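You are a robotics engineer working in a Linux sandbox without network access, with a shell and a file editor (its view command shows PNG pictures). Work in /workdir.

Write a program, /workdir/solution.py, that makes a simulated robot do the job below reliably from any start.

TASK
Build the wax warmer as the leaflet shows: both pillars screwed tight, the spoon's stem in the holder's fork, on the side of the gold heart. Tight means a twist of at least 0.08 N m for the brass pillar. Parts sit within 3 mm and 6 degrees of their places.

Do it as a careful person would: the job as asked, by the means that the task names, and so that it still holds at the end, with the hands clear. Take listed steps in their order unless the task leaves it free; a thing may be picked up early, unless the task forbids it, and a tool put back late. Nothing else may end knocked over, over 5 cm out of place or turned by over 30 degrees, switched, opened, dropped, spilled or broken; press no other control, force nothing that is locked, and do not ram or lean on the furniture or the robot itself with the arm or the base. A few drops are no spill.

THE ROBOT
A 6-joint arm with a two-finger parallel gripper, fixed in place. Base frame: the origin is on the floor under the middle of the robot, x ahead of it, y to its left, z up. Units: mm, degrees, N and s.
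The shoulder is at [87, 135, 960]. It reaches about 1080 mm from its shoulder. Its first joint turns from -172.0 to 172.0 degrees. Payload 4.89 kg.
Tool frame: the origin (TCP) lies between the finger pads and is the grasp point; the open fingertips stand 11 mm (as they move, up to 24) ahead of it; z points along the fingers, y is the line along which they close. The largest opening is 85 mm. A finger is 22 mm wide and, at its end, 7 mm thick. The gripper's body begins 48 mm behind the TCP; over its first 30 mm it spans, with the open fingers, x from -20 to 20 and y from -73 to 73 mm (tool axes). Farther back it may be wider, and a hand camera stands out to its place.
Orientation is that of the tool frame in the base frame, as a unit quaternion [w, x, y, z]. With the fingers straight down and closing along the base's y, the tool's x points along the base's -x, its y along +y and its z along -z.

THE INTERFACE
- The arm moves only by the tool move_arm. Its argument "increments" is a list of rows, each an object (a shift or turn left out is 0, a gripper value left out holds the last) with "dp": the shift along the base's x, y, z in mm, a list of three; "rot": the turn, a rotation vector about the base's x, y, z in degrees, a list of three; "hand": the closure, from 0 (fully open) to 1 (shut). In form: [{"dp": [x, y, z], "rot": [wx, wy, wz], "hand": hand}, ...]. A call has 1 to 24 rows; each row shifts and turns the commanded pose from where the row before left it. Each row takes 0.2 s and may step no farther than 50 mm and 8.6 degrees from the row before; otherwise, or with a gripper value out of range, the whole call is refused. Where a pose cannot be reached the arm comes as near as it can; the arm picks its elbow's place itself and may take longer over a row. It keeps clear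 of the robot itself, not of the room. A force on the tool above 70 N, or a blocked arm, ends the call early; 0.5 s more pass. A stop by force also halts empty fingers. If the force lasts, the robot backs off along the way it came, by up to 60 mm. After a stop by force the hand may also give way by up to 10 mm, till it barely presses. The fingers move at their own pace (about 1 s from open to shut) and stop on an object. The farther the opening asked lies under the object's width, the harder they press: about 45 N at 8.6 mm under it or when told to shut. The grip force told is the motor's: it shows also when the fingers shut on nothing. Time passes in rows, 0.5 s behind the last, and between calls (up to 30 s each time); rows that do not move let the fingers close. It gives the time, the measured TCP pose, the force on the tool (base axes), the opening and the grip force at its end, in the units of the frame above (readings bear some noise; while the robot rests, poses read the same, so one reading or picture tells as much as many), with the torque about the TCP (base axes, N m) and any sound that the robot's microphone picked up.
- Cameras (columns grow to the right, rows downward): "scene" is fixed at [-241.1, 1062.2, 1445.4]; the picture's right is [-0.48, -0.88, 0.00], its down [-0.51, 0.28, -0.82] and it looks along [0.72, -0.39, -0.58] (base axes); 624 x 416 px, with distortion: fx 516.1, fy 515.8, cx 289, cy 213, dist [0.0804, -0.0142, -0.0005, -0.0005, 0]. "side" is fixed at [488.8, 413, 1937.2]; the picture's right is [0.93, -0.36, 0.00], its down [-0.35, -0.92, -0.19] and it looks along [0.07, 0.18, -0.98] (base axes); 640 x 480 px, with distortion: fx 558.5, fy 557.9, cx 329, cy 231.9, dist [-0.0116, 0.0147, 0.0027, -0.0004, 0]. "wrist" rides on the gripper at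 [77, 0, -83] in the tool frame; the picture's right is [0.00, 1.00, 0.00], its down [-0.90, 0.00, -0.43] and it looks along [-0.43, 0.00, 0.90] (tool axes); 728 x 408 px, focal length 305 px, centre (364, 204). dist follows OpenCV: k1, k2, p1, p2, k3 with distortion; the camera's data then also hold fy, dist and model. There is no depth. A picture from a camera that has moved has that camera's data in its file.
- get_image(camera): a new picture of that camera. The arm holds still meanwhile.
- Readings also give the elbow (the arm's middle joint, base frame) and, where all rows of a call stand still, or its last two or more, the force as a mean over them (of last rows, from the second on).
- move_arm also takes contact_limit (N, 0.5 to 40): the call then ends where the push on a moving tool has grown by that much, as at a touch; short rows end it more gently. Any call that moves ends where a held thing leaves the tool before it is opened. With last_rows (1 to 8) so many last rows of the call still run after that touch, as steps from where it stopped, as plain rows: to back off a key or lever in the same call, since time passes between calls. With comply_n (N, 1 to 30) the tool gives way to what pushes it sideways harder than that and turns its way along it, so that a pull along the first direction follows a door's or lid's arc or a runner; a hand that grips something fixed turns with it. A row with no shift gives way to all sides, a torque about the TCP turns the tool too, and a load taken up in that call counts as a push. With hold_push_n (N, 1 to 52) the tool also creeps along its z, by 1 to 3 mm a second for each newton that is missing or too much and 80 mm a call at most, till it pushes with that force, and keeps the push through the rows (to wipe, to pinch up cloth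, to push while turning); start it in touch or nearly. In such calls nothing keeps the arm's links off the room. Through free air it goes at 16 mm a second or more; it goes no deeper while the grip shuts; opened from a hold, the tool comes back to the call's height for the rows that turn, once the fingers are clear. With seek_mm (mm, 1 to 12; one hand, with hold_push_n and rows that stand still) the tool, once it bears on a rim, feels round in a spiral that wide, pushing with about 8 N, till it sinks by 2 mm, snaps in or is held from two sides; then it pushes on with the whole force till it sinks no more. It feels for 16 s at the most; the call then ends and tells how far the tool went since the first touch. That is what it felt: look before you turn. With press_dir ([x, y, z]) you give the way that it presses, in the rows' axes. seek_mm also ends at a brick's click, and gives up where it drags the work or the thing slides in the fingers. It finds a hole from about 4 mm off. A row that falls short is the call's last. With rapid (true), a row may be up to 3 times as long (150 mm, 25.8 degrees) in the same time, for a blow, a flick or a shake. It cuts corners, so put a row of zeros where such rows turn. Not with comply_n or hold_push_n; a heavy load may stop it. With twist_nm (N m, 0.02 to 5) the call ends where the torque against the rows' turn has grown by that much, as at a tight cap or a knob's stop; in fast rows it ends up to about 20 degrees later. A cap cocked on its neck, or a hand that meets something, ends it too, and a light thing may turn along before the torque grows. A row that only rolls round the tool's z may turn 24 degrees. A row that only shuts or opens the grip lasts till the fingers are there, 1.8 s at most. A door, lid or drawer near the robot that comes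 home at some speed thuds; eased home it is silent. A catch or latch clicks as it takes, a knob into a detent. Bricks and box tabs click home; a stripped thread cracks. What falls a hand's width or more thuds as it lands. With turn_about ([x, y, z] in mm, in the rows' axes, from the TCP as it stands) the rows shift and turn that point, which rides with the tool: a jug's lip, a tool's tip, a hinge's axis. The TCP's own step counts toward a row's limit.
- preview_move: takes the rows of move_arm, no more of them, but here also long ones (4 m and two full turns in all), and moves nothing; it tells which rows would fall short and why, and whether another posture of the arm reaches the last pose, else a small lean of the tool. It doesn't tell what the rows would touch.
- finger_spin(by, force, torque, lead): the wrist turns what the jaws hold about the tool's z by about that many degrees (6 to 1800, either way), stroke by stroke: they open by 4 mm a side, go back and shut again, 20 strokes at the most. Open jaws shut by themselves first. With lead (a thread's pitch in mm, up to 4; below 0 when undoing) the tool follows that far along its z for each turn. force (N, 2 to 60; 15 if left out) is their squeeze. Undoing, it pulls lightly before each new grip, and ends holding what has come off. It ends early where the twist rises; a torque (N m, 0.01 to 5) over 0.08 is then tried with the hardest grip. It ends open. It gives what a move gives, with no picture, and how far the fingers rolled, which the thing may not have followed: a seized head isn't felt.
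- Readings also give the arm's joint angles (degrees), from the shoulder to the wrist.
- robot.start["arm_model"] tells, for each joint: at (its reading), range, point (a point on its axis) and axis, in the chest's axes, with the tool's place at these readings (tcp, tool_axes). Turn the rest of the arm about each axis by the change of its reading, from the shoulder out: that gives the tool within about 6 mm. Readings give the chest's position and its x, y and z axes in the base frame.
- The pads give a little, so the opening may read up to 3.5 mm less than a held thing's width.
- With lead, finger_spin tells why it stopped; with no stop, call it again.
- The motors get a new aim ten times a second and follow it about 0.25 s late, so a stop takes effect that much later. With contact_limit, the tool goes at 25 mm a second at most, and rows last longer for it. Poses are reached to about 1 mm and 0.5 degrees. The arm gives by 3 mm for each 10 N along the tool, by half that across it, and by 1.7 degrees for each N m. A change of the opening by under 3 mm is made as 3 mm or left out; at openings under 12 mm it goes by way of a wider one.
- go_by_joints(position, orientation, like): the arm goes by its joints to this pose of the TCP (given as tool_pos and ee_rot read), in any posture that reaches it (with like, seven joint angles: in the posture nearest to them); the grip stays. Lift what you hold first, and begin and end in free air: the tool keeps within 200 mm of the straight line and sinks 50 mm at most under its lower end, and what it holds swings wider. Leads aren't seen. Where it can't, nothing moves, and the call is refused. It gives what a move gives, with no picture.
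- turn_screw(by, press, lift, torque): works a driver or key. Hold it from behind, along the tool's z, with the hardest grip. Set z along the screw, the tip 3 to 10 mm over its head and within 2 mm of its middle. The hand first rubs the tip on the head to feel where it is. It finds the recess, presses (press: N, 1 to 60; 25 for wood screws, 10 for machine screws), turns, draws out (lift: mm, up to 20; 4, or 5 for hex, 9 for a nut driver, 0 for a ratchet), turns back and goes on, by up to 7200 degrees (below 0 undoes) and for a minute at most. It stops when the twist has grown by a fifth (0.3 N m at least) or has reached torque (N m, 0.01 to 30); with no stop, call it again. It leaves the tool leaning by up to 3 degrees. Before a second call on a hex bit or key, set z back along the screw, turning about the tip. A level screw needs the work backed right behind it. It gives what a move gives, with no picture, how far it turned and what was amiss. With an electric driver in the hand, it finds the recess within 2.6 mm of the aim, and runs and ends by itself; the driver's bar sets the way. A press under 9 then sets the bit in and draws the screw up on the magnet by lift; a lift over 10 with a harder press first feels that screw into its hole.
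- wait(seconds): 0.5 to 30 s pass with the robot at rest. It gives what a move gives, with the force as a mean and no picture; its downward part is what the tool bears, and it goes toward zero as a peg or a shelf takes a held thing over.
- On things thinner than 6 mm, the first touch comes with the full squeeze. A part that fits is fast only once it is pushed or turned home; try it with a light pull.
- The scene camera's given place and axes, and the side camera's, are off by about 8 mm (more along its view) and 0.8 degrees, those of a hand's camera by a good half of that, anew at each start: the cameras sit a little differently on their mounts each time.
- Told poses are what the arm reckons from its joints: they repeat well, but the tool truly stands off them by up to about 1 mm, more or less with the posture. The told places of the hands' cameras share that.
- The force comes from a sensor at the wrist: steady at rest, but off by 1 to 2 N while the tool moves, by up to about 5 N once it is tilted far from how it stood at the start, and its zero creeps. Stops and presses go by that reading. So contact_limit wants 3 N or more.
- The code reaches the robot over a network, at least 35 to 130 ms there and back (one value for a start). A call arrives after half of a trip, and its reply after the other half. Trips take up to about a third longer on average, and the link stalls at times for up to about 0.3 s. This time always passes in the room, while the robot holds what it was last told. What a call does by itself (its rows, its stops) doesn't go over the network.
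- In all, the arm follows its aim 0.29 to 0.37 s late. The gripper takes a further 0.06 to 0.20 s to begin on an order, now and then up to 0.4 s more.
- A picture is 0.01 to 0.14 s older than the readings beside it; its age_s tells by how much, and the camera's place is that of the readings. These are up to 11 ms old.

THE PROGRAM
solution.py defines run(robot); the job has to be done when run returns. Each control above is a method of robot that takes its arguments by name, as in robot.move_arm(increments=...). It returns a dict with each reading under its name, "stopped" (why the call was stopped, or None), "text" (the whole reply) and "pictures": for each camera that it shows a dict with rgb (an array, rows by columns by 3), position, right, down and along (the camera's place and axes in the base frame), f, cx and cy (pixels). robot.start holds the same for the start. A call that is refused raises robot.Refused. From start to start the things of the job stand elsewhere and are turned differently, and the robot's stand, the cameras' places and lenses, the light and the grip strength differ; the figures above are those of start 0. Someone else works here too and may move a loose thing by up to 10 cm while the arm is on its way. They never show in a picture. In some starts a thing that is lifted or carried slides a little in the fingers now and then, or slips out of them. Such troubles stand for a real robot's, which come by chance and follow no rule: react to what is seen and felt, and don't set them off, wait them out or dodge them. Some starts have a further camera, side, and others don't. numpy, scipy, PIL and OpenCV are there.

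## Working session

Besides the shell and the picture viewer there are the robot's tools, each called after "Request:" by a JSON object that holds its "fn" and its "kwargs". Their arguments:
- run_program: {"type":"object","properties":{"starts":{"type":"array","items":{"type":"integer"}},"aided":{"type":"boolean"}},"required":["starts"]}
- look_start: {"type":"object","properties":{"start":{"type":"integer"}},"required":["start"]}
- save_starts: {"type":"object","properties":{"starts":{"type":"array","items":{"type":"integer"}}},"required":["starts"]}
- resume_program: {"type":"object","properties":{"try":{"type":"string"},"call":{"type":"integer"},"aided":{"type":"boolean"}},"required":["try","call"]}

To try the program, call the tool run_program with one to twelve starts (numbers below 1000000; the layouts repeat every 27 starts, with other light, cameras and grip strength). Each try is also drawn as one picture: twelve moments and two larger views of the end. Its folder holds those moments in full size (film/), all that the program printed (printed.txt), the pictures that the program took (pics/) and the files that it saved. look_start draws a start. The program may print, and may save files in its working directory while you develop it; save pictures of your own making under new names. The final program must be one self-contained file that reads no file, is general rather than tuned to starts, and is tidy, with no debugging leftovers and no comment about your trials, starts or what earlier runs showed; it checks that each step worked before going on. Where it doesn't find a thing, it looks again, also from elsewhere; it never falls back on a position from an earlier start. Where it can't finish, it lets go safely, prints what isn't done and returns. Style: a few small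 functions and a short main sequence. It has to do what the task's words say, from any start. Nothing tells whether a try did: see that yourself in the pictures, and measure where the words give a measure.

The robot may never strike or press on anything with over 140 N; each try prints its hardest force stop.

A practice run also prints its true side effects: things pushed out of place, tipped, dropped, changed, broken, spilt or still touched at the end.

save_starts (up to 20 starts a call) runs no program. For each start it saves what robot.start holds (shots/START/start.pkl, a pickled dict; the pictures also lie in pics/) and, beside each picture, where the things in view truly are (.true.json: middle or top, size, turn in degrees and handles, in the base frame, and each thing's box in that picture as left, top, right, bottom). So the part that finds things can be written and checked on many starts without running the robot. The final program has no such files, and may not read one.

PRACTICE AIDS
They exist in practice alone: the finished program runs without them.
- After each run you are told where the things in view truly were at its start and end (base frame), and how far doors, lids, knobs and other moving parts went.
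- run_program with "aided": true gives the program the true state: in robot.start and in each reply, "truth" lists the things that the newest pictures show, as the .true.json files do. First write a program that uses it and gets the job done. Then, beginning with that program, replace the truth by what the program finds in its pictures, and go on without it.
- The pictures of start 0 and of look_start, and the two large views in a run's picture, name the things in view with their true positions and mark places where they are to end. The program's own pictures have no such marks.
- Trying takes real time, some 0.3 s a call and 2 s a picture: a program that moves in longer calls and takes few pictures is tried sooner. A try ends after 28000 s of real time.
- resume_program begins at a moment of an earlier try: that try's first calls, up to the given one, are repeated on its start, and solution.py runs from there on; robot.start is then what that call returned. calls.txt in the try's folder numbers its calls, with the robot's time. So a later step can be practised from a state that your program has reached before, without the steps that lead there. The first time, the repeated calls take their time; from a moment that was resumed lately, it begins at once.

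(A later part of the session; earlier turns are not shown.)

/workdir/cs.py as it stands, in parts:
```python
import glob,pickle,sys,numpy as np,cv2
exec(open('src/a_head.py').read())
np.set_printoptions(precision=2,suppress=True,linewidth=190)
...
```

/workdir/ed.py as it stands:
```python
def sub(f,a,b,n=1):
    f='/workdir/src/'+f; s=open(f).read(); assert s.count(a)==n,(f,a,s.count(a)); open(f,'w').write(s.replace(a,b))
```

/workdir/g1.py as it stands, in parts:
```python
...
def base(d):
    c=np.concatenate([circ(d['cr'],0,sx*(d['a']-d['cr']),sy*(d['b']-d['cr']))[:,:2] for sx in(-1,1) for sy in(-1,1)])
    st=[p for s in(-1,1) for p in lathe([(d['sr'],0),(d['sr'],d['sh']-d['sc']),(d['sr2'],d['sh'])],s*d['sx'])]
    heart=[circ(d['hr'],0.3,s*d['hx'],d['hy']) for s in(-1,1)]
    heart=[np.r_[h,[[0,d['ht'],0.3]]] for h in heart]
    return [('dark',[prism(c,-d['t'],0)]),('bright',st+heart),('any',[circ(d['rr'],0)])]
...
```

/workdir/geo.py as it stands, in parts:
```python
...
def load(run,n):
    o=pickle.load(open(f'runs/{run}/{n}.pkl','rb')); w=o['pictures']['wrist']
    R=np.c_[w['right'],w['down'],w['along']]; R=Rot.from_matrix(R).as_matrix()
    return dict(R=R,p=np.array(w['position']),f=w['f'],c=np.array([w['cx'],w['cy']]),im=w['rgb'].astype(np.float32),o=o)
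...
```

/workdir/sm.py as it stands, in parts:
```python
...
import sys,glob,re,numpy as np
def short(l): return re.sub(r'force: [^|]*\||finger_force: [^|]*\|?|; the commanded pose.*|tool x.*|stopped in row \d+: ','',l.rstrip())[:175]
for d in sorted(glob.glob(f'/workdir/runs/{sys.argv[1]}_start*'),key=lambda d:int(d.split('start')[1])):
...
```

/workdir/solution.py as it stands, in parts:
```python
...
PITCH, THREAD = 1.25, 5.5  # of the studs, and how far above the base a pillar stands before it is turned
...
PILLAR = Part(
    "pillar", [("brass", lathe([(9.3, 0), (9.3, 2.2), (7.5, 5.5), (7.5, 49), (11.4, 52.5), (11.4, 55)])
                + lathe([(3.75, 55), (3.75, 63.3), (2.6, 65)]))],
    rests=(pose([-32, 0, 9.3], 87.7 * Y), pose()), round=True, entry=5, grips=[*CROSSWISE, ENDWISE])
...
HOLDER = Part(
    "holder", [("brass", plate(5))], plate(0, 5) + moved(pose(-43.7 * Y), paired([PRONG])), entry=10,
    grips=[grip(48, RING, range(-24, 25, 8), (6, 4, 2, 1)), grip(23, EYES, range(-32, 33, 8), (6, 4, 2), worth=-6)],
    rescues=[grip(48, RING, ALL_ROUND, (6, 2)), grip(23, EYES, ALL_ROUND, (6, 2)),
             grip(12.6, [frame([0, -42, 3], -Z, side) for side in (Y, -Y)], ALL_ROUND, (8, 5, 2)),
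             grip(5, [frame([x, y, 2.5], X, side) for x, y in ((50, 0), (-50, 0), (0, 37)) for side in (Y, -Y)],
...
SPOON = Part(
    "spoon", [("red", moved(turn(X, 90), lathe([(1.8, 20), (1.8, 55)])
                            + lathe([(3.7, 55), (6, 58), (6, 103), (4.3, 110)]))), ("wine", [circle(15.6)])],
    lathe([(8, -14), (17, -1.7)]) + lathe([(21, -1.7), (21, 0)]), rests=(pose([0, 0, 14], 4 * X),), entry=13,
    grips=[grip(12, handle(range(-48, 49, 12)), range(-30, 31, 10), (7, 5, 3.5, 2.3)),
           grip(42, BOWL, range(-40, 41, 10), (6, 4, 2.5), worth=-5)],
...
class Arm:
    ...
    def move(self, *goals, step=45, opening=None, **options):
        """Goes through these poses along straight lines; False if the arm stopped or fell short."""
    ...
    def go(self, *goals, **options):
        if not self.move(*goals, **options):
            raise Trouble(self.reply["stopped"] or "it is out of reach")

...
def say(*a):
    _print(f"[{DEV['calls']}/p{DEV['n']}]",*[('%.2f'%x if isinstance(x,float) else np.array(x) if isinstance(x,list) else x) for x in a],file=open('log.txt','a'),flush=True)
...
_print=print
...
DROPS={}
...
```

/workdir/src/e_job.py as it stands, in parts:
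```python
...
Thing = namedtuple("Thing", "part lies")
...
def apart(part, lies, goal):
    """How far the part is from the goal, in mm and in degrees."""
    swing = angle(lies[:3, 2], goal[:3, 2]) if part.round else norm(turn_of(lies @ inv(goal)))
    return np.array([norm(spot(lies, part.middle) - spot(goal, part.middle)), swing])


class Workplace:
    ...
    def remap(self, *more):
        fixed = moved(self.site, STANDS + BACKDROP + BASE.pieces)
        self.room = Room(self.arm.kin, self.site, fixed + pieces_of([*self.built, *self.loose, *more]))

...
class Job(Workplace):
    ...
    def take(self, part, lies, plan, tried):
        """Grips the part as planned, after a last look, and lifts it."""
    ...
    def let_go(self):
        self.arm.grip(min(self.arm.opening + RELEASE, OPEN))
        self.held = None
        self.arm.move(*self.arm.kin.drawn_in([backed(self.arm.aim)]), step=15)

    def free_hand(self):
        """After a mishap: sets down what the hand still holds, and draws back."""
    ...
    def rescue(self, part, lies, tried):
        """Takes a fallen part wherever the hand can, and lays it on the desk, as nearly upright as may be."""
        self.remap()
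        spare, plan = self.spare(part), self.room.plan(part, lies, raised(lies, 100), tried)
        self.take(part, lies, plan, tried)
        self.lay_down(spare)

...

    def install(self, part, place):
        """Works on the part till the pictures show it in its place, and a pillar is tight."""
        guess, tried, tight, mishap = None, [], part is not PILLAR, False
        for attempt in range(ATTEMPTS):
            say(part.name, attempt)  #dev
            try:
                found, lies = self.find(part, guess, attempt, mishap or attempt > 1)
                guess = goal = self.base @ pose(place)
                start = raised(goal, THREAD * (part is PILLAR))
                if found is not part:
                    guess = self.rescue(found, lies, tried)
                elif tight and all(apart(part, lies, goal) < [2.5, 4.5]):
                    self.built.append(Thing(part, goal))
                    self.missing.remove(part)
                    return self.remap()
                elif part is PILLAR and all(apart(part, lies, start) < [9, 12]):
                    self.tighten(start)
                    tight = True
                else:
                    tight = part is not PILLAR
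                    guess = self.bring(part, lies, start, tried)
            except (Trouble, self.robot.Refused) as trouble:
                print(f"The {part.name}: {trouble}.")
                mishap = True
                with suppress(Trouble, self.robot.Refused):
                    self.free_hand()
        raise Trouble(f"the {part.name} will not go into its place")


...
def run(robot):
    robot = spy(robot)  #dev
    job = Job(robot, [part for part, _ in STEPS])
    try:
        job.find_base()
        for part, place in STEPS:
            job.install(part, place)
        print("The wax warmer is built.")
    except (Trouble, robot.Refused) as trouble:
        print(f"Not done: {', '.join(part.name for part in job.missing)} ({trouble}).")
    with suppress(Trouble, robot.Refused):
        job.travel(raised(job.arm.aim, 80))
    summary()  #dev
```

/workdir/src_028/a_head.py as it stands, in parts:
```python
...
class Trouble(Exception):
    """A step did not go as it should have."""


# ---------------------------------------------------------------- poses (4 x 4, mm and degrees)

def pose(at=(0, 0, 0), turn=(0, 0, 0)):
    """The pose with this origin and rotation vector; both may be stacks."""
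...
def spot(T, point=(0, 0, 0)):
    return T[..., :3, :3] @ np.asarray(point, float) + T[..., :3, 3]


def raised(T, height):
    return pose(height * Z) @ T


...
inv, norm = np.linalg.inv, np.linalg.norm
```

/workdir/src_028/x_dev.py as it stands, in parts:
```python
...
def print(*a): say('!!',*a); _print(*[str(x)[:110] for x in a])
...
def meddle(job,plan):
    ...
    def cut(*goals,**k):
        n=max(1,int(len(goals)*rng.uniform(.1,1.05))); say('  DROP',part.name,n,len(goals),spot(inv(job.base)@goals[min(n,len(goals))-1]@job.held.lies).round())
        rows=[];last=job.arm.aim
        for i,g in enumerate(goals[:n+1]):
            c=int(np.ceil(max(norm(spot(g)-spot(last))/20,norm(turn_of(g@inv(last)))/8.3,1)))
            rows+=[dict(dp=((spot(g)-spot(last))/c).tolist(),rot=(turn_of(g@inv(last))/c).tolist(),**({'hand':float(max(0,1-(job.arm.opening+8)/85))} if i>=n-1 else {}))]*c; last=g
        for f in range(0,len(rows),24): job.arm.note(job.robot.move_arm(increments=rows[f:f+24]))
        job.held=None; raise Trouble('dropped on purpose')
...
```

Request:
{"fn": "run_program", "kwargs": {"starts": [2,10,20,7,15,23], "aided": true}}

```text
start 2: the program ran to its end; ended at 839 s after 516 calls; force stops 0; side effects: none; picture: runs/029_start2/film.png
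truly, at the start (base frame, mm): tea light middle [554.0, 757.0, 767.0], turned 128.0 degrees; brass spoon holder middle [691.0, 514.0, 773.0], turned -45.0 degrees; copper melting spoon middle [759.0, 436.0, 773.0], turned -45.0 degrees; brass pillar middle [356.0, 725.0, 769.0], turned 157.0 degrees; brass pillar middle [474.0, 690.0, 769.0], turned -147.0 degrees; iron warmer base middle [562.0, 619.0, 772.0], turned -45.0 degrees
truly, at the end (base frame, mm): tea light middle [562.0, 619.0, 778.0], turned 58.0 degrees; brass spoon holder middle [561.0, 618.0, 836.0], turned -45.0 degrees; copper melting spoon middle [531.0, 588.0, 833.0], turned -45.0 degrees; brass pillar middle [527.0, 654.0, 808.0], turned -154.0 degrees; brass pillar middle [598.0, 584.0, 808.0], turned -52.0 degrees; iron warmer base middle [562.0, 619.0, 772.0], turned -45.0 degrees; wax warmer board middle [562.0, 619.0, 762.0], turned -45.0 degrees; glitter jar middle [829.0, 624.0, 806.0], turned -45.0 degrees; ink dauber middle [806.0, 709.0, 809.0], turned -45.0 degrees; memo block middle [735.0, 835.0, 780.0], turned -45.0 degrees; memo block middle [680.0, 890.0, 785.0], turned -45.0 degrees; note tray middle [707.0, 863.0, 777.0], turned -45.0 degrees; paint bottle middle [868.0, 771.0, 828.0], turned -45.0 degrees; paint bottle middle [914.0, 601.0, 828.0], turned -45.0 degrees; tool carousel turntable middle [891.0, 686.0, 800.0], turned to -0.0 degrees (shut 0.0, open 360.0)
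truly, parts that move: tool carousel turntable turns from 0 (shut) to 360 (open) degrees: -0 at the start, -0 to -0 on the way, -0 at the end
The wax warmer is built.
calls 516 pics 99

start 10: the program ran to its end; ended at 1098 s after 694 calls; force stops 0; side effects: none; picture: runs/029_start10/film.png
truly, at the start (base frame, mm): tea light middle [355.0, 822.0, 767.0], turned -137.0 degrees; brass spoon holder middle [691.0, 585.0, 773.0], turned -45.0 degrees; copper melting spoon middle [752.0, 455.0, 761.0], turned -81.0 degrees; brass pillar middle [370.0, 677.0, 760.0], turned 62.0 degrees; brass pillar middle [402.0, 953.0, 767.0], turned 88.0 degrees
truly, at the end (base frame, mm): tea light middle [563.0, 689.0, 778.0], turned 92.0 degrees; brass spoon holder middle [561.0, 688.0, 836.0], turned -45.0 degrees; copper melting spoon middle [531.0, 658.0, 833.0], turned -46.0 degrees; brass pillar middle [598.0, 654.0, 808.0], turned -59.0 degrees; brass pillar middle [527.0, 725.0, 808.0], turned -162.0 degrees; iron warmer base middle [562.0, 690.0, 772.0], turned -45.0 degrees; wax warmer board middle [562.0, 689.0, 762.0], turned -45.0 degrees; glitter jar middle [829.0, 694.0, 806.0], turned -45.0 degrees; ink dauber middle [806.0, 779.0, 809.0], turned -45.0 degrees; memo block middle [735.0, 906.0, 780.0], turned -45.0 degrees; memo block middle [680.0, 960.0, 785.0], turned -45.0 degrees; note tray middle [707.0, 933.0, 777.0], turned -45.0 degrees; paint bottle middle [868.0, 842.0, 828.0], turned -45.0 degrees; paint bottle middle [914.0, 672.0, 828.0], turned -45.0 degrees; tool carousel turntable middle [891.0, 757.0, 800.0], turned to -0.0 degrees (shut 0.0, open 360.0)
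truly, parts that move: tool carousel turntable turns from 0 (shut) to 360 (open) degrees: -0 at the start, -0 to -0 on the way, -0 at the end; desk bottom left drawer slides from 0 (shut) to 330 (open) mm: 0 at the start, 0 to 0 on the way, 0 at the end
The wax warmer is built.
calls 694 pics 135

start 20: the program ran to its end; ended at 791 s after 494 calls; force stops 0; side effects: none; picture: runs/029_start20/film.png
truly, at the start (base frame, mm): tea light middle [386.0, 696.0, 767.0], turned 112.0 degrees; brass spoon holder middle [663.0, 418.0, 765.0], turned -46.0 degrees; copper melting spoon middle [838.0, 340.0, 763.0], turned 36.0 degrees; brass pillar middle [479.0, 754.0, 769.0], turned -12.0 degrees; brass pillar middle [638.0, 728.0, 760.0], turned -99.0 degrees; iron warmer base middle [597.0, 583.0, 772.0], turned -45.0 degrees; wax warmer board middle [597.0, 583.0, 762.0], turned -45.0 degrees
truly, at the end (base frame, mm): tea light middle [598.0, 583.0, 778.0], turned 28.0 degrees; brass spoon holder middle [596.0, 582.0, 836.0], turned -45.0 degrees; copper melting spoon middle [566.0, 552.0, 833.0], turned -45.0 degrees; brass pillar middle [562.0, 618.0, 808.0], turned 167.0 degrees; brass pillar middle [633.0, 548.0, 808.0], turned 97.0 degrees; iron warmer base middle [597.0, 583.0, 772.0], turned -45.0 degrees; wax warmer board middle [597.0, 583.0, 762.0], turned -45.0 degrees; glitter jar middle [864.0, 588.0, 806.0], turned -45.0 degrees; ink dauber middle [841.0, 673.0, 809.0], turned -45.0 degrees; memo block middle [770.0, 800.0, 780.0], turned -45.0 degrees; memo block middle [716.0, 854.0, 785.0], turned -45.0 degrees; note tray middle [742.0, 827.0, 777.0], turned -45.0 degrees; paint bottle middle [904.0,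 736.0, 828.0], turned -45.0 degrees; paint bottle middle [949.0, 566.0, 828.0], turned -45.0 degrees; tool carousel turntable middle [926.0, 651.0, 800.0], turned to -0.0 degrees (shut 0.0, open 360.0)
truly, parts that move: tool carousel turntable turns from 0 (shut) to 360 (open) degrees: -0 at the start, -0 to -0 on the way, -0 at the end
The wax warmer is built.
calls 494 pics 95

start 7: the program ran to its end; ended at 1684 s after 1204 calls; force stops 0; side effects: none; picture: runs/029_start7/film.png
truly, at the start (base frame, mm): tea light middle [480.0, 733.0, 767.0], turned -170.0 degrees; brass spoon holder middle [833.0, 444.0, 773.0], turned -45.0 degrees; copper melting spoon middle [893.0, 331.0, 764.0], turned 107.0 degrees; brass pillar middle [576.0, 744.0, 769.0], turned -57.0 degrees; brass pillar middle [496.0, 633.0, 768.0], turned -179.0 degrees
truly, at the end (base frame, mm): tea light middle [704.0, 548.0, 778.0], turned 103.0 degrees; brass spoon holder middle [707.0, 551.0, 836.0], turned -54.0 degrees; copper melting spoon middle [673.0, 516.0, 840.0], turned -46.0 degrees; brass pillar middle [668.0, 583.0, 808.0], turned -178.0 degrees; brass pillar middle [739.0, 512.0, 808.0], turned 153.0 degrees; iron warmer base middle [704.0, 548.0, 772.0], turned -45.0 degrees; wax warmer board middle [704.0, 548.0, 762.0], turned -45.0 degrees; desk middle drawer middle [652.0, 493.0, 641.0], slid to 0.0 (shut 0.0, open 330.0); glitter jar middle [970.0, 553.0, 806.0], turned -45.0 degrees; ink dauber middle [947.0, 638.0, 809.0], turned -45.0 degrees; memo block middle [876.0, 764.0, 780.0], turned -45.0 degrees; memo block middle [822.0, 819.0, 785.0], turned -45.0 degrees; note tray middle [849.0, 792.0, 777.0], turned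 -45.0 degrees; paint bottle middle [1055.0, 530.0, 828.0], turned -45.0 degrees; tool carousel turntable middle [1032.0, 615.0, 800.0], turned to -0.0 degrees (shut 0.0, open 360.0)
truly, parts that move: desk middle drawer slides from 0 (shut) to 330 (open) mm: 0 at the start, 0 to 0 on the way, 0 at the end; tool carousel turntable turns from 0 (shut) to 360 (open) degrees: -0 at the start, -0 to -0 on the way, -0 at the end; desk top left drawer slides from 0 (shut) to 330 (open) mm: 0 at the start, 0 to 0 on the way, 0 at the end; desk bottom left drawer slides from 0 (shut) to 330 (open) mm: 0 at the start, 0 to 0 on the way, 0 at the end
Not done: spoon (the spoon will not go into its place).
calls 1204 pics 209

start 15: the program ran to its end; ended at 750 s after 412 calls; force stops 0; side effects: none; picture: runs/029_start15/film.png
truly, at the start (base frame, mm): tea light middle [289.0, 829.0, 767.0], turned -45.0 degrees; brass spoon holder middle [656.0, 550.0, 773.0], turned -45.0 degrees; copper melting spoon middle [784.0, 456.0, 760.0], turned -83.0 degrees; brass pillar middle [515.0, 525.0, 766.0], turned 176.0 degrees; brass pillar middle [370.0, 879.0, 769.0], turned 88.0 degrees
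truly, at the end (base frame, mm): tea light middle [527.0, 654.0, 778.0], turned -133.0 degrees; brass spoon holder middle [525.0, 652.0, 836.0], turned -45.0 degrees; copper melting spoon middle [495.0, 623.0, 833.0], turned -44.0 degrees; brass pillar middle [562.0, 619.0, 808.0], turned -44.0 degrees; brass pillar middle [491.0, 690.0, 808.0], turned 174.0 degrees; iron warmer base middle [527.0, 654.0, 772.0], turned -45.0 degrees; wax warmer board middle [527.0, 654.0, 762.0], turned -45.0 degrees; glitter jar middle [793.0, 659.0, 806.0], turned -45.0 degrees; ink dauber middle [771.0, 744.0, 809.0], turned -45.0 degrees; memo block middle [699.0, 870.0, 780.0], turned -45.0 degrees; memo block middle [645.0, 925.0, 785.0], turned -45.0 degrees; note tray middle [672.0, 898.0, 777.0], turned -45.0 degrees; paint bottle middle [833.0, 806.0, 828.0], turned -45.0 degrees; paint bottle middle [878.0, 636.0, 828.0], turned -45.0 degrees; tool carousel turntable middle [856.0, 721.0, 800.0], turned to -0.0 degrees (shut 0.0, open 360.0)
truly, parts that move: tool carousel turntable turns from 0 (shut) to 360 (open) degrees: -0 at the start, -0 to -0 on the way, -0 at the end; desk bottom left drawer slides from 0 (shut) to 330 (open) mm: 0 at the start, 0 to 0 on the way, 0 at the end
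The wax warmer is built.
calls 412 pics 82

start 23: the program ran to its end; ended at 894 s after 575 calls; force stops 0; side effects: none; picture: runs/029_start23/film.png
truly, at the start (base frame, mm): tea light middle [648.0, 750.0, 764.0], turned -116.0 degrees; brass spoon holder middle [708.0, 528.0, 773.0], turned 179.0 degrees; copper melting spoon middle [804.0, 397.0, 762.0], turned 85.0 degrees; brass pillar middle [484.0, 603.0, 760.0], turned -115.0 degrees; brass pillar middle [561.0, 758.0, 769.0], turned 179.0 degrees; iron warmer base middle [598.0, 654.0, 772.0], turned -45.0 degrees
truly, at the end (base frame, mm): tea light middle [598.0, 653.0, 778.0], turned 72.0 degrees; brass spoon holder middle [596.0, 652.0, 836.0], turned -45.0 degrees; copper melting spoon middle [565.0, 622.0, 833.0], turned -44.0 degrees; brass pillar middle [562.0, 689.0, 808.0], turned -15.0 degrees; brass pillar middle [633.0, 619.0, 808.0], turned -154.0 degrees; iron warmer base middle [598.0, 654.0, 772.0], turned -45.0 degrees; wax warmer board middle [598.0, 654.0, 762.0], turned -45.0 degrees; glitter jar middle [864.0, 659.0, 806.0], turned -45.0 degrees; ink dauber middle [841.0, 744.0, 809.0], turned -45.0 degrees; desk middle drawer middle [546.0, 599.0, 641.0], slid to 0.0 (shut 0.0, open 330.0); memo block middle [770.0, 870.0, 780.0], turned -45.0 degrees; memo block middle [716.0, 925.0, 785.0], turned -45.0 degrees; note tray middle [742.0, 898.0, 777.0], turned -45.0 degrees; paint bottle middle [904.0, 806.0, 828.0], turned -45.0 degrees; paint bottle middle [949.0, 636.0, 828.0], turned -45.0 degrees; tool carousel turntable middle [926.0, 721.0, 800.0], turned to -0.0 degrees (shut 0.0, open 360.0)
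truly, parts that move: desk middle drawer slides from 0 (shut) to 330 (open) mm: 0 at the start, 0 to 0 on the way, 0 at the end; tool carousel turntable turns from 0 (shut) to 360 (open) degrees: -0 at the start, -0 to -0 on the way, -0 at the end
The wax warmer is built.
calls 575 pics 107
```

```bash
cd /workdir && python3 sm.py 029; awk '/\] spoon 0$/{f=1} f' runs/029_start7/log.txt | grep -E 'inspect|fallen|!!|plan|laid|DROP|survey spoon|lowered|in hand|gripped' | sed -E 's/force: [^|]*\|//; s/tool x.*//' | cut -c1-150 | head -70
```

```text
2 rounds 12214 | min insp 0.69 rej [0.21] | last look 0.51 | hand 0.65 | survey 0.68 | base 0.75 | seeks 0 staged 1 minplan 18
7 rounds 123121 | min insp 0.62 rej [0.17, 0.26, 0.18, 0.16, 0.28] | last look 0.65 | hand 0.57 | survey 0.65 | base 0.71 | seeks 1 staged 5 minplan -16
10 rounds 14413 | min insp 0.67 rej [0.15, 0.11, 0.11, 0.19] | last look 0.60 | hand 0.71 | survey 0.67 | base 0.78 | seeks 2 staged 2 minplan 16
15 rounds 12211 | min insp 0.62 rej [] | last look 0.62 | hand 0.66 | survey 0.63 | base 0.79 | seeks 1 staged 0 minplan 19
20 rounds 12213 | min insp 0.68 rej [0.16] | last look 0.58 | hand 0.57 | survey 0.75 | base 0.71 | seeks 2 staged 1 minplan 18
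23 rounds 23313 | min insp 0.71 rej [0.4] | last look 0.69 | hand 0.73 | survey 0.74 | base 0.76 | seeks 0 staged 4 minplan 21
[406/p79]   survey spoon 0.89 e[-0.1 -0.8  0.1] tilt 7/7
[418/p82]   inspect spoon 0.91 e[-0.7 -0.7  1.4] tilt 6/7 d[267.3 -58.   -1.1] r[  1.7   8.5 151.4] mark 1.00
[418/p82]   plan 25.49 tilt 3.67 10.00 open 53 grasp [-0.    2.8  15.06] 
[425/p83]   gripped d[-0.5  0.5  0.6] r[0.1 0.5 0.1]  opening: 42.0 | finger_force: 42.3
[427/p83]   DROP spoon 14 19 [  66. -100.   19.]
[428/p83] !! The spoon: dropped on purpose.
[444/p86]   inspect spoon 0.17 e[ -6.3 134.   76.7] tilt 5/24 d[-0.1 -1.  59.2] r[-5.3 -0.4 -5.3] mark 0.48
[444/p86]   fallen spoon 0.21 e[-10.3  48.4  46.4] tilt 102/24 d[  38.4 -115.1   70.4] r[ 81.6 -84.3 -81.1]
[464/p91]   survey spoon 0.69 e[ 0.  -0.5 -0.4] tilt 26/24
[476/p94]   inspect spoon 0.80 e[-0.3 -0.2  0.2] tilt 25/24 d[  59.7 -109.7  -10.6] r[ 14.4 -21.   49.9] mark 1.00
[476/p94]   plan 29.32 tilt 3.82 24.00 open 23 grasp [  7.02 -68.    15.76] 
[485/p95]   gripped d[ 0.5 -0.2  0.1] r[-0.1 -0.   0.1]  opening: 12.0 | finger_force: 43.2
[487/p95]   DROP spoon 6 10 [ 15. -19.  95.]
[488/p95] !! The spoon: dropped on purpose.
[504/p98]   inspect spoon 0.26 e[34.8 61.1 65.2] tilt 30/14 d[ -4.6 -70.9  53.7] r[  44.7    6.9 -170.4] mark 1.00
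[504/p98]   fallen spoon 0.72 e[-0.1 -0.2  0.9] tilt 11/14 d[-12.7 -59.1  -0.3] r[11.1 -3.5 34.4]
[504/p98]   plan 28.94 tilt 14.20 0.00 open 23 grasp [ -0.   -68.    17.25] 
[511/p99]   gripped d[-0.2 -0.8  0.7] r[ 0.1  0.2 -0.1]  opening: 12.3 | finger_force: 42.3
[513/p99]   DROP spoon 6 7 [-2. -6. 89.]
[514/p99] !! The spoon: dropped on purpose.
[530/p102]   inspect spoon 0.18 e[36.8 34.5 70.7] tilt 69/14 d[ 21.4 -86.6  48.6] r[  95.1   30.9 -144.8] mark -0.77
[530/p102]   fallen spoon 0.78 e[0.5 0.2 1.8] tilt 9/9 d[ -6.3 -62.2  -0.5] r[ 8.8  3.7 21. ]
[530/p102]   plan 30.13 tilt 8.89 0.00 open 23 grasp [ -0.   -68.    17.25] 
[539/p103]   gripped d[0.  0.4 0.3] r[0.  0.2 0.2]  opening: 12.3 | finger_force: 43.0
[541/p103]   DROP spoon 5 7 [ 0.  0. 90.]
[542/p103] !! The spoon: dropped on purpose.
[558/p106]   inspect spoon 0.16 e[10.5 39.3 42.7] tilt 22/170 d[ 14.9 -80.1  36.4] r[ -29.7   11.1 -163. ] mark -0.81
[558/p106]   fallen spoon 0.74 e[ 0.6 -0.3  1.5] tilt 169/170 d[ 37.7 -29.3   3.3] r[ 25.3 172.9  15.2]
[558/p106]   plan -16.20 tilt 22.38 146.77 open 23 grasp [ -4.76 -81.38 -17.77] 
[565/p107]   gripped d[-0.4 -0.4  0. ] r[ 0.   0.1 -0.2]  opening: 12.0 | finger_force: 42.8
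[571/p107]   laid down 0 96 d[ 0.3 -0.1  0.5] r[ 0.1 -0.1  0.3]  opening: 12.0 | finger_force: 42.8 | stopped in row 22: CONTACT
[594/p112]   survey spoon 0.65 e[ 0.4 -0.5 -4.9] tilt 18/175
[606/p115]   inspect spoon 0.62 e[ 0.7  0.  -5. ] tilt 22/175 d[ 101.1 -254.9  -18.8] r[ 14.9  18.6 -84.9] mark -1.00
[606/p115]   fallen spoon 0.79 e[ 0.1 -0.7  0.8] tilt 175/175 d[ 100.6 -254.2  -23. ] r[-121.  -132.     8.4]
[606/p115]   plan 1.59 tilt 45.71 129.53 open 23 grasp [  -2.37 -106.5   -16.85] 
[613/p116]   gripped d[0.3 0.6 0. ] r[ 0.   0.3 -0.1]  opening: 12.3 | finger_force: 42.7
[619/p116]   laid down -45 66 d[ 0.4  0.7 -0.6] r[ 0.1 -0.2  0.3]  opening: 12.3 | finger_force: 42.3 | stopped in row 22: CONTACT
[642/p121]   survey spoon 0.88 e[-0.1 -0.5  0.7] tilt 5/4
[654/p124]   inspect spoon 0.87 e[-0.3 -0.7  1. ] tilt 4/4 d[  40.6 -140.8  -10.1] r[  3.6  -2.7 -49. ] mark 1.00
[654/p124]   plan 30.05 tilt 5.82 10.00 open 23 grasp [ -0.   -65.    16.99] 
[661/p125]   gripped d[0.  0.5 0. ] r[-0.3 -0.  -0.3]  opening: 12.3 | finger_force: 42.7
[669/p126]   in hand 0.82 d[-0.2 -0.5 -0.3] r[-0.5  1.  -0.5] prior e[ 0.2 -0.9  0.7] tilt 0/2 fit e[-0.7 -0.7  0.8] tilt 1/2
[673/p126]   lowered d[0.9 0.7 9.6] r[ 0.2 -0.2 -0.2]  opening: 12.3 | finger_force: 43.1 | stopped in row 15: CONTACT
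[688/p129]   inspect spoon 0.81 e[ 0.  -0.1  0.9] tilt 55/56 d[ 3.5 -4.  78.5] r[55.3  5.2  9.6] mark 1.00
[688/p129]   plan 17.05 tilt 10.42 45.00 open 53 grasp [-0.    9.98  9.18] 
[695/p130]   gripped d[ 0.2 -0.1  0.2] r[ 0.3  0.2 -0.2]  opening: 41.7 | finger_force: 42.2
[701/p130]   laid down -45 0 d[-0.3  0.  -0. ] r[-0.2 -0.1  0.2]  opening: 41.7 | finger_force: 42.0 | stopped in row 22: CONTACT
[724/p135]   survey spoon 0.87 e[ 0.2 -0.7  0.5] tilt 5/4
[736/p138]   inspect spoon 0.87 e[ 0.  -0.6  0.9] tilt 5/4 d[  30.7 -144.8   -9.9] r[  4.6  -1.2 -44.9] mark 1.00
[736/p138]   plan 30.05 tilt 5.44 10.00 open 23 grasp [ -0.   -65.    16.99] 
[743/p139]   gripped d[ 1.1  0.7 -0.1] r[-0.4  0.2 -0.2]  opening: 12.3 | finger_force: 42.3
[749/p140]   in hand 0.72 d[-0.4  0.9  1.3] r[ 2.  -1.  -0.1] prior e[-0.9 -1.1  0.7] tilt 0/2 fit e[-0.4 -0.   0.5] tilt 2/2
[753/p140]   lowered d[-0.2  0.4  7.1] r[ 0.5 -0.3  0.3]  opening: 12.3 | finger_force: 42.5 | stopped in row 18: CONTACT
[768/p143]   inspect spoon 0.28 e[ -0.2  -1.1 -23.8] tilt 19/2 d[ 1.2 -2.4 69.3] r[ 8.6 16.8  1.5] mark 1.00
[768/p143]   fallen spoon 0.72 e[-0.  -0.2  0.8] tilt 55/54 d[ 5.  -6.5 76.5] r[51.3 19.6 22.9]
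[768/p143]   plan 16.92 tilt 24.86 30.00 open 53 grasp [-1.83  6.81 11.42] 
[775/p144]   gripped d[ 0.2  0.1 -0.3] r[0.1 0.  0.2]  opening: 41.2 | finger_force: 42.5
[781/p144]   laid down 0 6 d[ 0.4  0.1 -6.2] r[-0.2  0.1  0. ]  opening: 40.9 | finger_force: 42.8
[804/p149]   survey spoon 0.75 e[-0.3 -1.1 -0.1] tilt 6/4
[816/p152]   inspect spoon 0.84 e[-0.7 -0.8  1.2] tilt 4/4 d[   0.2 -133.8  -10. ] r[ 4.2 -0.7  0.6] mark 1.00
[816/p152]   plan 29.78 tilt 14.17 10.00 open 23 grasp [ -0.   -71.    16.99] 
[825/p153]   gripped d[ 0.4 -0.1 -0.6] r[-0.1 -0.3  0.1]  opening: 12.3 | finger_force: 42.8
[831/p154]   in hand 0.82 d[-0.2 -0.3 -0.6] r[ 0.  -0.6 -0.4] prior e[ 0.5 -0.3  1.2] tilt 0/1 fit e[-0.1 -0.2  0.5] tilt 1/1
[835/p154]   lowered d[ 0.5 -0.2  9.8] r[ 0.2 -0.5 -0.2]  opening: 12.3 | finger_force: 43.0 | stopped in row 15: CONTACT
[850/p157]   inspect spoon 0.79 e[-0.2 -0.5  1.2] tilt 7/7 d[-0.2  6.9 64.7] r[-6.6  0.8  1.8] mark 1.00
[850/p157]   plan 29.39 tilt 6.68 0.00 open 23 grasp [ -0.   -80.    17.25] 
[859/p158]   gripped d[-0.1  0.5 -1. ] r[-0.1  0.3  0.4]  opening: 12.3 | finger_force: 42.6
[865/p159]   in hand 0.83 d[-0.  0. -1.] r[-0.4 -0.6 -0.4] prior e[ 0.3 -0.9  1.9] tilt 0/1 fit e[ 0.1 -0.7  1.3] tilt 1/1
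[869/p159]   lowered d[ 0.6 -0.2  6.8] r[ 0.2 -0.5 -0.2]  opening: 12.3 | finger_force: 42.6 | stopped in row 18: CONTACT
[884/p162]   inspect spoon 0.77 e[-0.5 -0.7  1. ] tilt 4/4 d[-0.6  1.1 72.3] r[ 3.5 -2.4  0.8] mark 1.00
```

View /workdir/runs/029_start7/film.png

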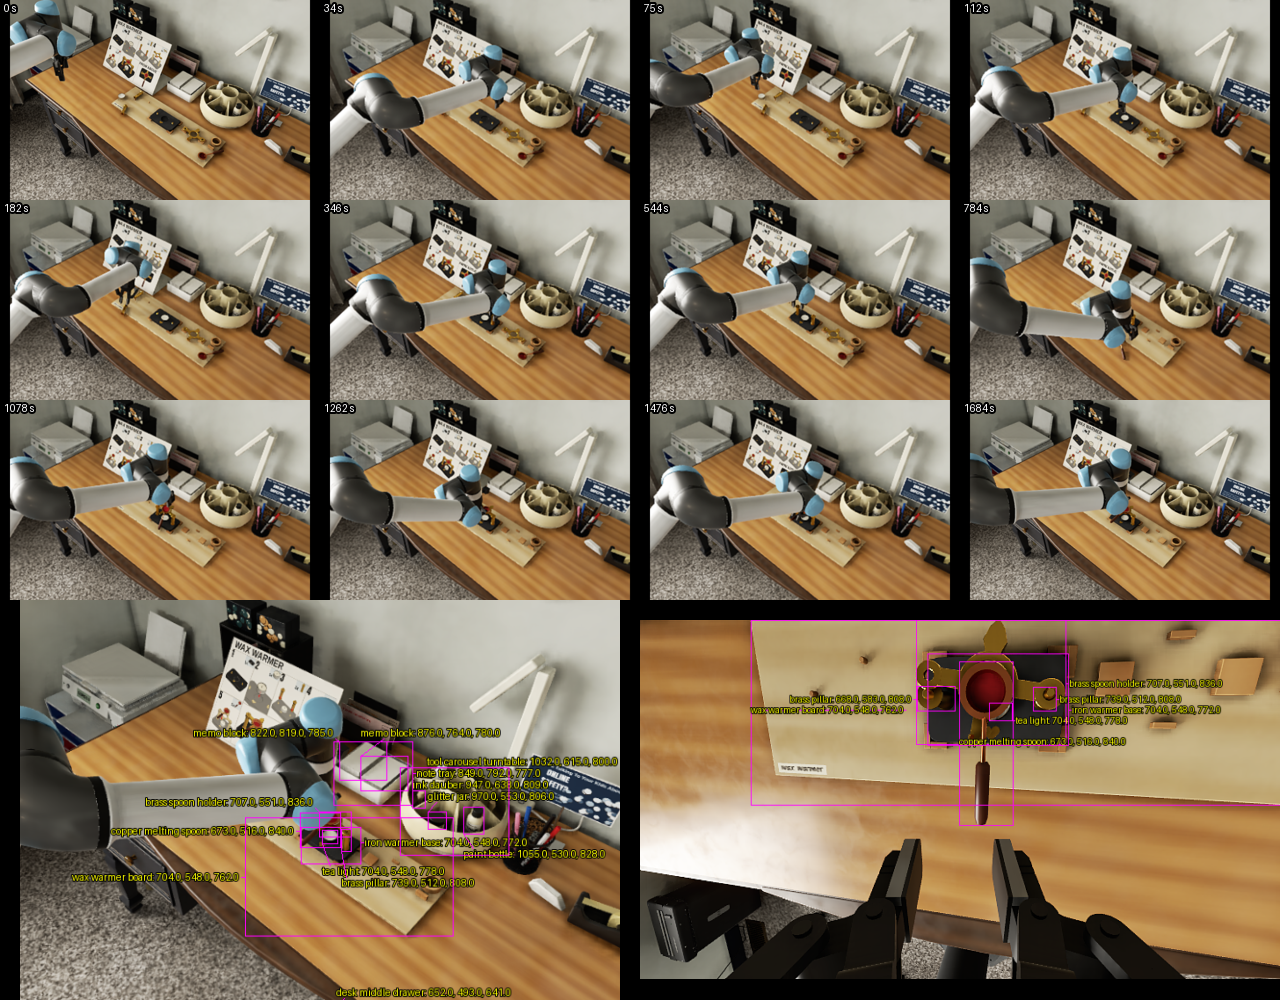

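```bash
cd /workdir && cat > t41.py <<'EOF'
import pickle,glob,sys
r=sys.argv[1]; last=None
for n in range(int(sys.argv[2]),400):
    try: o=pickle.load(open(f'runs/{r}/p{n}.pkl','rb'))
    except FileNotFoundError: break
    for t in o.get('truth',[]):
        if sys.argv[3] in t['name']:
            k=(tuple(round(x) for x in t['centre']),round(t['tilt']),round(t.get('yaw',t.get('turn',0))))
            if k!=last: print(n,k,o['who']); last=k
EOF
python3 t41.py 029_start7 76 holder; sed -n '/\[558\/p106\]/,/\[594/p' runs/029_start7/log.txt | cut -c1-260; grep -n '' runs/029_start7/calls.txt | sed -n '558,574p' | cut -c1-200
```

```text
76 ((702, 546, 836), 0, -45) ['look', 'overview']
100 ((710, 553, 836), 0, -58) ['look', 'inspect']
104 ((710, 553, 836), 0, -57) ['look', 'inspect']
127 ((709, 553, 836), 0, -57) ['look', 'inspect']
141 ((708, 552, 836), 0, -55) ['look', 'inspect']
160 ((707, 552, 836), 0, -54) ['look', 'inspect']
170 ((707, 551, 836), 0, -54) ['look', 'inspect']
[558/p106]   inspect spoon 0.16 e[10.5 39.3 42.7] tilt 22/170 d[ 14.9 -80.1  36.4] r[ -29.7   11.1 -163. ] mark -0.81
[558/p106]   fallen spoon 0.74 e[ 0.6 -0.3  1.5] tilt 169/170 d[ 37.7 -29.3   3.3] r[ 25.3 172.9  15.2]
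[558/p106]   base now 0.70 d[-0.1  0.   0. ] r[-0. -0.  0.] e[-0.1 -0.8  0.4] tilt 0/0
[558/p106]   plan -16.20 tilt 22.38 146.77 open 23 grasp [ -4.76 -81.38 -17.77] tool x [-0.13 -0.87 -0.48]
[562/p107]   last look 0.69 d[-0.  -0.4  0.2] r[ 0.  -0.  -0.2]
[565/p107]   gripped d[-0.4 -0.4  0. ] r[ 0.   0.1 -0.2] force: [0.5, 0.0, -0.4] | opening: 12.0 | finger_force: 42.8
[571/p107]   laid down 0 96 d[ 0.3 -0.1  0.5] r[ 0.1 -0.1  0.3] force: [-0.1, 0.4, -0.3] | opening: 12.0 | finger_force: 42.8 | stopped in row 22: CONTACT
[574/p107] spoon 5
[594/p112]   base in survey 0.71
558:558 898.7 s get_image
559:559 905.3 s preview_move
560:560 908.1 s move_arm
561:561 909.2 s wait
562:562 909.2 s get_image
563:563 909.3 s preview_move
564:564 912.1 s move_arm
565:565 913.6 s move_arm
566:566 913.7 s preview_move
567:567 917.0 s move_arm
568:568 917.2 s preview_move
569:569 921.9 s move_arm
570:570 922.0 s preview_move
571:571 926.9 s move_arm
572:572 928.1 s move_arm
573:573 928.4 s preview_move
574:574 929.6 s move_arm
```

```bash
cd /workdir && cat > t42.py <<'EOF'
import pickle,glob,sys,numpy as np,re
for d in sorted(glob.glob('runs/02[0-9]_start*')):
    ref={}; out=[]
    for n in range(1,400):
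        try: o=pickle.load(open(f'{d}/p{n}.pkl','rb'))
        except FileNotFoundError: break
        b={a:T for a,T in o['built']}
        for t in o.get('truth',[]):
            for a,key in (('tea light','tea light'),('holder','holder')):
                if key in t['name'] and a in b:
                    ref.setdefault(a,np.array(t['centre']))
                    e=np.linalg.norm(ref[a]-t['centre'])
                    if (e>1.5 or t['tilt']>3) and not any(x[0]==a for x in out): out.append((a,n,round(e,1),t['tilt']))
    try: L=open(d+'/log.txt').read()
    except FileNotFoundError: continue
    if out: print(d,out,'drops',len(re.findall('DROP',L)))
EOF
python3 t42.py; grep -h DROP runs/02*/log.txt | wc -l
```

```text
runs/020_start13 [('tea light', 76, np.float64(3.6), 0)] drops 0
runs/020_start6 [('tea light', 21, np.float64(0.0), 6)] drops 0
runs/022_start5 [('tea light', 62, np.float64(0.0), 180)] drops 19
runs/022_start9 [('tea light', 107, np.float64(2.0), 0)] drops 15
runs/027_start34 [('tea light', 89, np.float64(2.0), 0)] drops 0
runs/028_start25 [('tea light', 127, np.float64(2.0), 0)] drops 7
runs/029_start2 [('holder', 93, np.float64(1.4), 8)] drops 3
runs/029_start7 [('holder', 100, np.float64(10.6), 0)] drops 4
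98
```

```bash
cd /workdir && python3 - <<'EOF'
from ed import sub
sub('a_head.py','''    """A step did not go as it should have."""
''','''    """A step did not go as it should have."""


class Stuck(Exception):
    """A step has failed too often."""
''')
sub('e_job.py','''    def install(self, part, place):
        """Works on the part till the pictures show it in its place, and a pillar is tight."""
        guess, tried, tight, mishap = None, [], part is not PILLAR, False
''','''    def recheck(self, loose):
        """Sees to it that the part built last is still in its place, for this loose thing may have fallen on it."""
        (part, lies), self.loose = self.built.pop(), [loose]
        self.missing.insert(0, part)
        self.install(part, spot(inv(self.base) @ lies), lies)
        self.loose = []

    def install(self, part, place, guess=None):
        """Works on the part till the pictures show it in its place, and a pillar is tight."""
        tried, tight, mishap = [], part is not PILLAR, False
''')
sub('e_job.py','''                guess = goal = self.base @ pose(place)
                start = raised(goal, THREAD * (part is PILLAR))
                if found is not part:
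                    guess = self.rescue(found, lies, tried)
                elif tight and all(apart(part, lies, goal) < [2.5, 4.5]):
                    self.built.append(Thing(part, goal))
                    self.missing.remove(part)
                    return self.remap()
                elif part is PILLAR''','''                perched = lies[2, 3] > self.base[2, 3] + 30
                if found is SPOON and attempt > 0 and not perched:
                    self.recheck(Thing(part, lies))
                guess = goal = self.base @ pose(place)
                start = raised(goal, THREAD * (part is PILLAR))
                if found is part and tight and all(apart(part, lies, goal) < [2.5, 4.5]):
                    self.built.append(Thing(part, goal))
                    self.missing.remove(part)
                    return self.remap()
                if found is not part or part is SPOON and attempt > 1 and perched:
                    guess = self.rescue(part.fallen, lies, tried)
                elif part is PILLAR''')
sub('e_job.py','''        raise Trouble(f"the {part.name} will not go into its place")''','''        raise Stuck(f"the {part.name} will not go into its place")''')
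sub('e_job.py','''    except (Trouble, robot.Refused) as trouble:
        print(f"Not done''','''    except (Stuck, Trouble, robot.Refused) as trouble:
        print(f"Not done''')
EOF
./build.sh && cat > knock_test.txt <<'EOF'

ATTEMPTS=18; DROPS.update({'spoon':2})
_install=Job.install
def install(job,part,place,guess=None):
    if part is SPOON:
        side=(1,-1)[int(job.base[0,3])%2]
        lies=job.built[-1].lies; off=job.base@pose([50*side,0,55],13*Z*(1,-1)[int(job.base[1,3])%2])@pose([-50*side,0,0])
        keep=job.built.pop(); job.remap()
        try:
            plan=job.room.plan(HOLDER,lies,lies,[]); job.take(HOLDER,lies,plan,[])
            job.arm.go(raised(off@plan.grasp,20),step=5); job.arm.move(off@plan.grasp,step=2,contact_limit=4); job.let_go()
        except Trouble as t:
            print('setup',t); job.free_hand()
        job.built.append(keep); job.remap()
    _install(job,part,place,guess)
Job.install=install
def print(*a): say('!!',*a); 'built' in a[0] and _print(*a); 'Not done' in a[0] and _print(*a)
EOF
cat knock_test.txt >> solution.py; sed -i 's/rng.uniform(.1,1.05)/rng.uniform(.65,1.0)/' solution.py
```

```text
1157 solution.py
```

Request:
{"fn": "run_program", "kwargs": {"starts": [7,16,1,24], "aided": true}}

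```text
start 7: the program ran to its end; ended at 1046 s after 692 calls; force stops 0; side effects: none; picture: runs/030_start7/film.png
truly, at the start (base frame, mm): tea light middle [480.0, 733.0, 767.0], turned -170.0 degrees; brass spoon holder middle [833.0, 444.0, 773.0], turned -45.0 degrees; copper melting spoon middle [893.0, 331.0, 764.0], turned 107.0 degrees; brass pillar middle [576.0, 744.0, 769.0], turned -57.0 degrees; brass pillar middle [496.0, 633.0, 768.0], turned -179.0 degrees
truly, at the end (base frame, mm): tea light middle [704.0, 548.0, 778.0], turned 98.0 degrees; brass spoon holder middle [702.0, 546.0, 836.0], turned -45.0 degrees; copper melting spoon middle [672.0, 518.0, 833.0], turned -46.0 degrees; brass pillar middle [668.0, 583.0, 808.0], turned -166.0 degrees; brass pillar middle [739.0, 513.0, 808.0], turned 153.0 degrees; iron warmer base middle [703.0, 548.0, 772.0], turned -45.0 degrees; wax warmer board middle [704.0, 548.0, 762.0], turned -45.0 degrees; glitter jar middle [970.0, 553.0, 806.0], turned -45.0 degrees; ink dauber middle [947.0, 638.0, 809.0], turned -45.0 degrees; desk middle drawer middle [652.0, 493.0, 641.0], slid to 0.0 (shut 0.0, open 330.0); memo block middle [876.0, 764.0, 780.0], turned -45.0 degrees; memo block middle [822.0, 819.0, 785.0], turned -45.0 degrees; note tray middle [849.0, 792.0, 777.0], turned -45.0 degrees; paint bottle middle [1010.0, 700.0, 828.0], turned -45.0 degrees; paint bottle middle [1055.0, 530.0, 828.0], turned -45.0 degrees; tool carousel turntable middle [1032.0, 615.0, 800.0], turned to -0.0 degrees (shut 0.0, open 360.0)
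truly, parts that move: desk middle drawer slides from 0 (shut) to 330 (open) mm: 0 at the start, 0 to 0 on the way, 0 at the end; tool carousel turntable turns from 0 (shut) to 360 (open) degrees: -0 at the start, -0 to -0 on the way, -0 at the end; desk top left drawer slides from 0 (shut) to 330 (open) mm: 0 at the start, 0 to 0 on the way, 0 at the end; desk bottom left drawer slides from 0 (shut) to 330 (open) mm: 0 at the start, 0 to 0 on the way, 0 at the end
The wax warmer is built.
calls 692 pics 132

start 16: the program ran to its end; ended at 1389 s after 876 calls; force stops 0; side effects: none; picture: runs/030_start16/film.png
truly, at the start (base frame, mm): tea light middle [611.0, 789.0, 764.0], turned 50.0 degrees; brass spoon holder middle [667.0, 524.0, 771.0], turned 98.0 degrees; copper melting spoon middle [791.0, 446.0, 757.0], turned -70.0 degrees; brass pillar middle [375.0, 829.0, 769.0], turned -6.0 degrees; brass pillar middle [427.0, 632.0, 760.0], turned -142.0 degrees
truly, at the end (base frame, mm): tea light middle [562.0, 690.0, 778.0], turned 28.0 degrees; brass spoon holder middle [560.0, 688.0, 836.0], turned -45.0 degrees; copper melting spoon middle [530.0, 658.0, 833.0], turned -45.0 degrees; brass pillar middle [526.0, 725.0, 808.0], turned -179.0 degrees; brass pillar middle [597.0, 654.0, 808.0], turned 172.0 degrees; iron warmer base middle [561.0, 690.0, 772.0], turned -45.0 degrees; wax warmer board middle [562.0, 690.0, 762.0], turned -45.0 degrees; glitter jar middle [828.0, 695.0, 806.0], turned -45.0 degrees; ink dauber middle [806.0, 780.0, 809.0], turned -45.0 degrees; memo block middle [734.0, 906.0, 780.0], turned -45.0 degrees; memo block middle [680.0, 961.0, 785.0], turned -45.0 degrees; note tray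 middle [707.0, 934.0, 777.0], turned -45.0 degrees; paint bottle middle [868.0, 842.0, 828.0], turned -45.0 degrees; paint bottle middle [913.0, 672.0, 828.0], turned -45.0 degrees; tool carousel turntable middle [891.0, 757.0, 800.0], turned to -0.0 degrees (shut 0.0, open 360.0)
truly, parts that move: desk middle drawer slides from 0 (shut) to 330 (open) mm: 0 at the start, 0 to 0 on the way, 0 at the end; tool carousel turntable turns from 0 (shut) to 360 (open) degrees: -0 at the start, -0 to -0 on the way, -0 at the end
The wax warmer is built.
calls 876 pics 158

start 1: the program ran to its end; ended at 1157 s after 740 calls; force stops 0; side effects: none; picture: runs/030_start1/film.png
truly, at the start (base frame, mm): tea light middle [659.0, 471.0, 767.0], turned 174.0 degrees; brass spoon holder middle [833.0, 444.0, 773.0], turned -45.0 degrees; copper melting spoon middle [940.0, 314.0, 763.0], turned 56.0 degrees; brass pillar middle [617.0, 614.0, 769.0], turned 110.0 degrees; brass pillar middle [574.0, 552.0, 768.0], turned -146.0 degrees
truly, at the end (base frame, mm): tea light middle [704.0, 548.0, 778.0], turned 97.0 degrees; brass spoon holder middle [702.0, 547.0, 836.0], turned -45.0 degrees; copper melting spoon middle [673.0, 517.0, 833.0], turned -45.0 degrees; brass pillar middle [739.0, 513.0, 808.0], turned 153.0 degrees; brass pillar middle [668.0, 584.0, 808.0], turned 170.0 degrees; iron warmer base middle [704.0, 548.0, 772.0], turned -45.0 degrees; wax warmer board middle [704.0, 548.0, 762.0], turned -45.0 degrees; glitter jar middle [970.0, 553.0, 806.0], turned -45.0 degrees; ink dauber middle [947.0, 638.0, 809.0], turned -45.0 degrees; desk middle drawer middle [652.0, 493.0, 641.0], slid to 0.0 (shut 0.0, open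 330.0); memo block middle [876.0, 764.0, 780.0], turned -45.0 degrees; memo block middle [822.0, 819.0, 785.0], turned -45.0 degrees; note tray middle [849.0, 792.0, 777.0], turned -45.0 degrees; paint bottle middle [1010.0, 700.0, 828.0], turned -45.0 degrees; paint bottle middle [1055.0, 530.0, 828.0], turned -45.0 degrees; tool carousel turntable middle [1032.0, 615.0, 800.0], turned to -0.0 degrees (shut 0.0, open 360.0)
truly, parts that move: desk middle drawer slides from 0 (shut) to 330 (open) mm: 0 at the start, 0 to 0 on the way, 0 at the end; tool carousel turntable turns from 0 (shut) to 360 (open) degrees: -0 at the start, -0 to -0 on the way, -0 at the end; desk top right drawer slides from 0 (shut) to 330 (open) mm: 0 at the start, 0 to 0 on the way, 0 at the end
The wax warmer is built.
calls 740 pics 142

start 24: the program ran to its end; ended at 1058 s after 630 calls; force stops 0; side effects: none; picture: runs/030_start24/film.png
truly, at the start (base frame, mm): tea light middle [687.0, 680.0, 767.0], turned 40.0 degrees; brass spoon holder middle [727.0, 550.0, 773.0], turned -45.0 degrees; copper melting spoon middle [707.0, 422.0, 764.0], turned 22.0 degrees; brass pillar middle [391.0, 825.0, 769.0], turned 67.0 degrees; brass pillar middle [562.0, 478.0, 760.0], turned 72.0 degrees
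truly, at the end (base frame, mm): tea light middle [598.0, 654.0, 778.0], turned -52.0 degrees; brass spoon holder middle [596.0, 653.0, 836.0], turned -45.0 degrees; copper melting spoon middle [566.0, 623.0, 833.0], turned -45.0 degrees; brass pillar middle [562.0, 690.0, 808.0], turned 167.0 degrees; brass pillar middle [633.0, 619.0, 808.0], turned 164.0 degrees; iron warmer base middle [598.0, 655.0, 772.0], turned -45.0 degrees; wax warmer board middle [598.0, 654.0, 762.0], turned -45.0 degrees; glitter jar middle [864.0, 659.0, 806.0], turned -45.0 degrees; ink dauber middle [841.0, 744.0, 809.0], turned -45.0 degrees; memo block middle [770.0, 870.0, 780.0], turned -45.0 degrees; memo block middle [716.0, 925.0, 785.0], turned -45.0 degrees; note tray middle [742.0, 898.0, 777.0], turned -45.0 degrees; paint bottle middle [904.0, 806.0, 828.0], turned -45.0 degrees; paint bottle middle [949.0, 636.0, 828.0], turned -45.0 degrees; tool carousel turntable middle [926.0, 721.0, 800.0], turned to -0.0 degrees (shut 0.0, open 360.0)
truly, parts that move: tool carousel turntable turns from 0 (shut) to 360 (open) degrees: -0 at the start, -0 to -0 on the way, -0 at the end; desk bottom left drawer slides from 0 (shut) to 330 (open) mm: 0 at the start, 0 to 0 on the way, 0 at the end; desk top right drawer slides from 0 (shut) to 330 (open) mm: 0 at the start, 0 to 0 on the way, 0 at the end
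The wax warmer is built.
calls 630 pics 120
```

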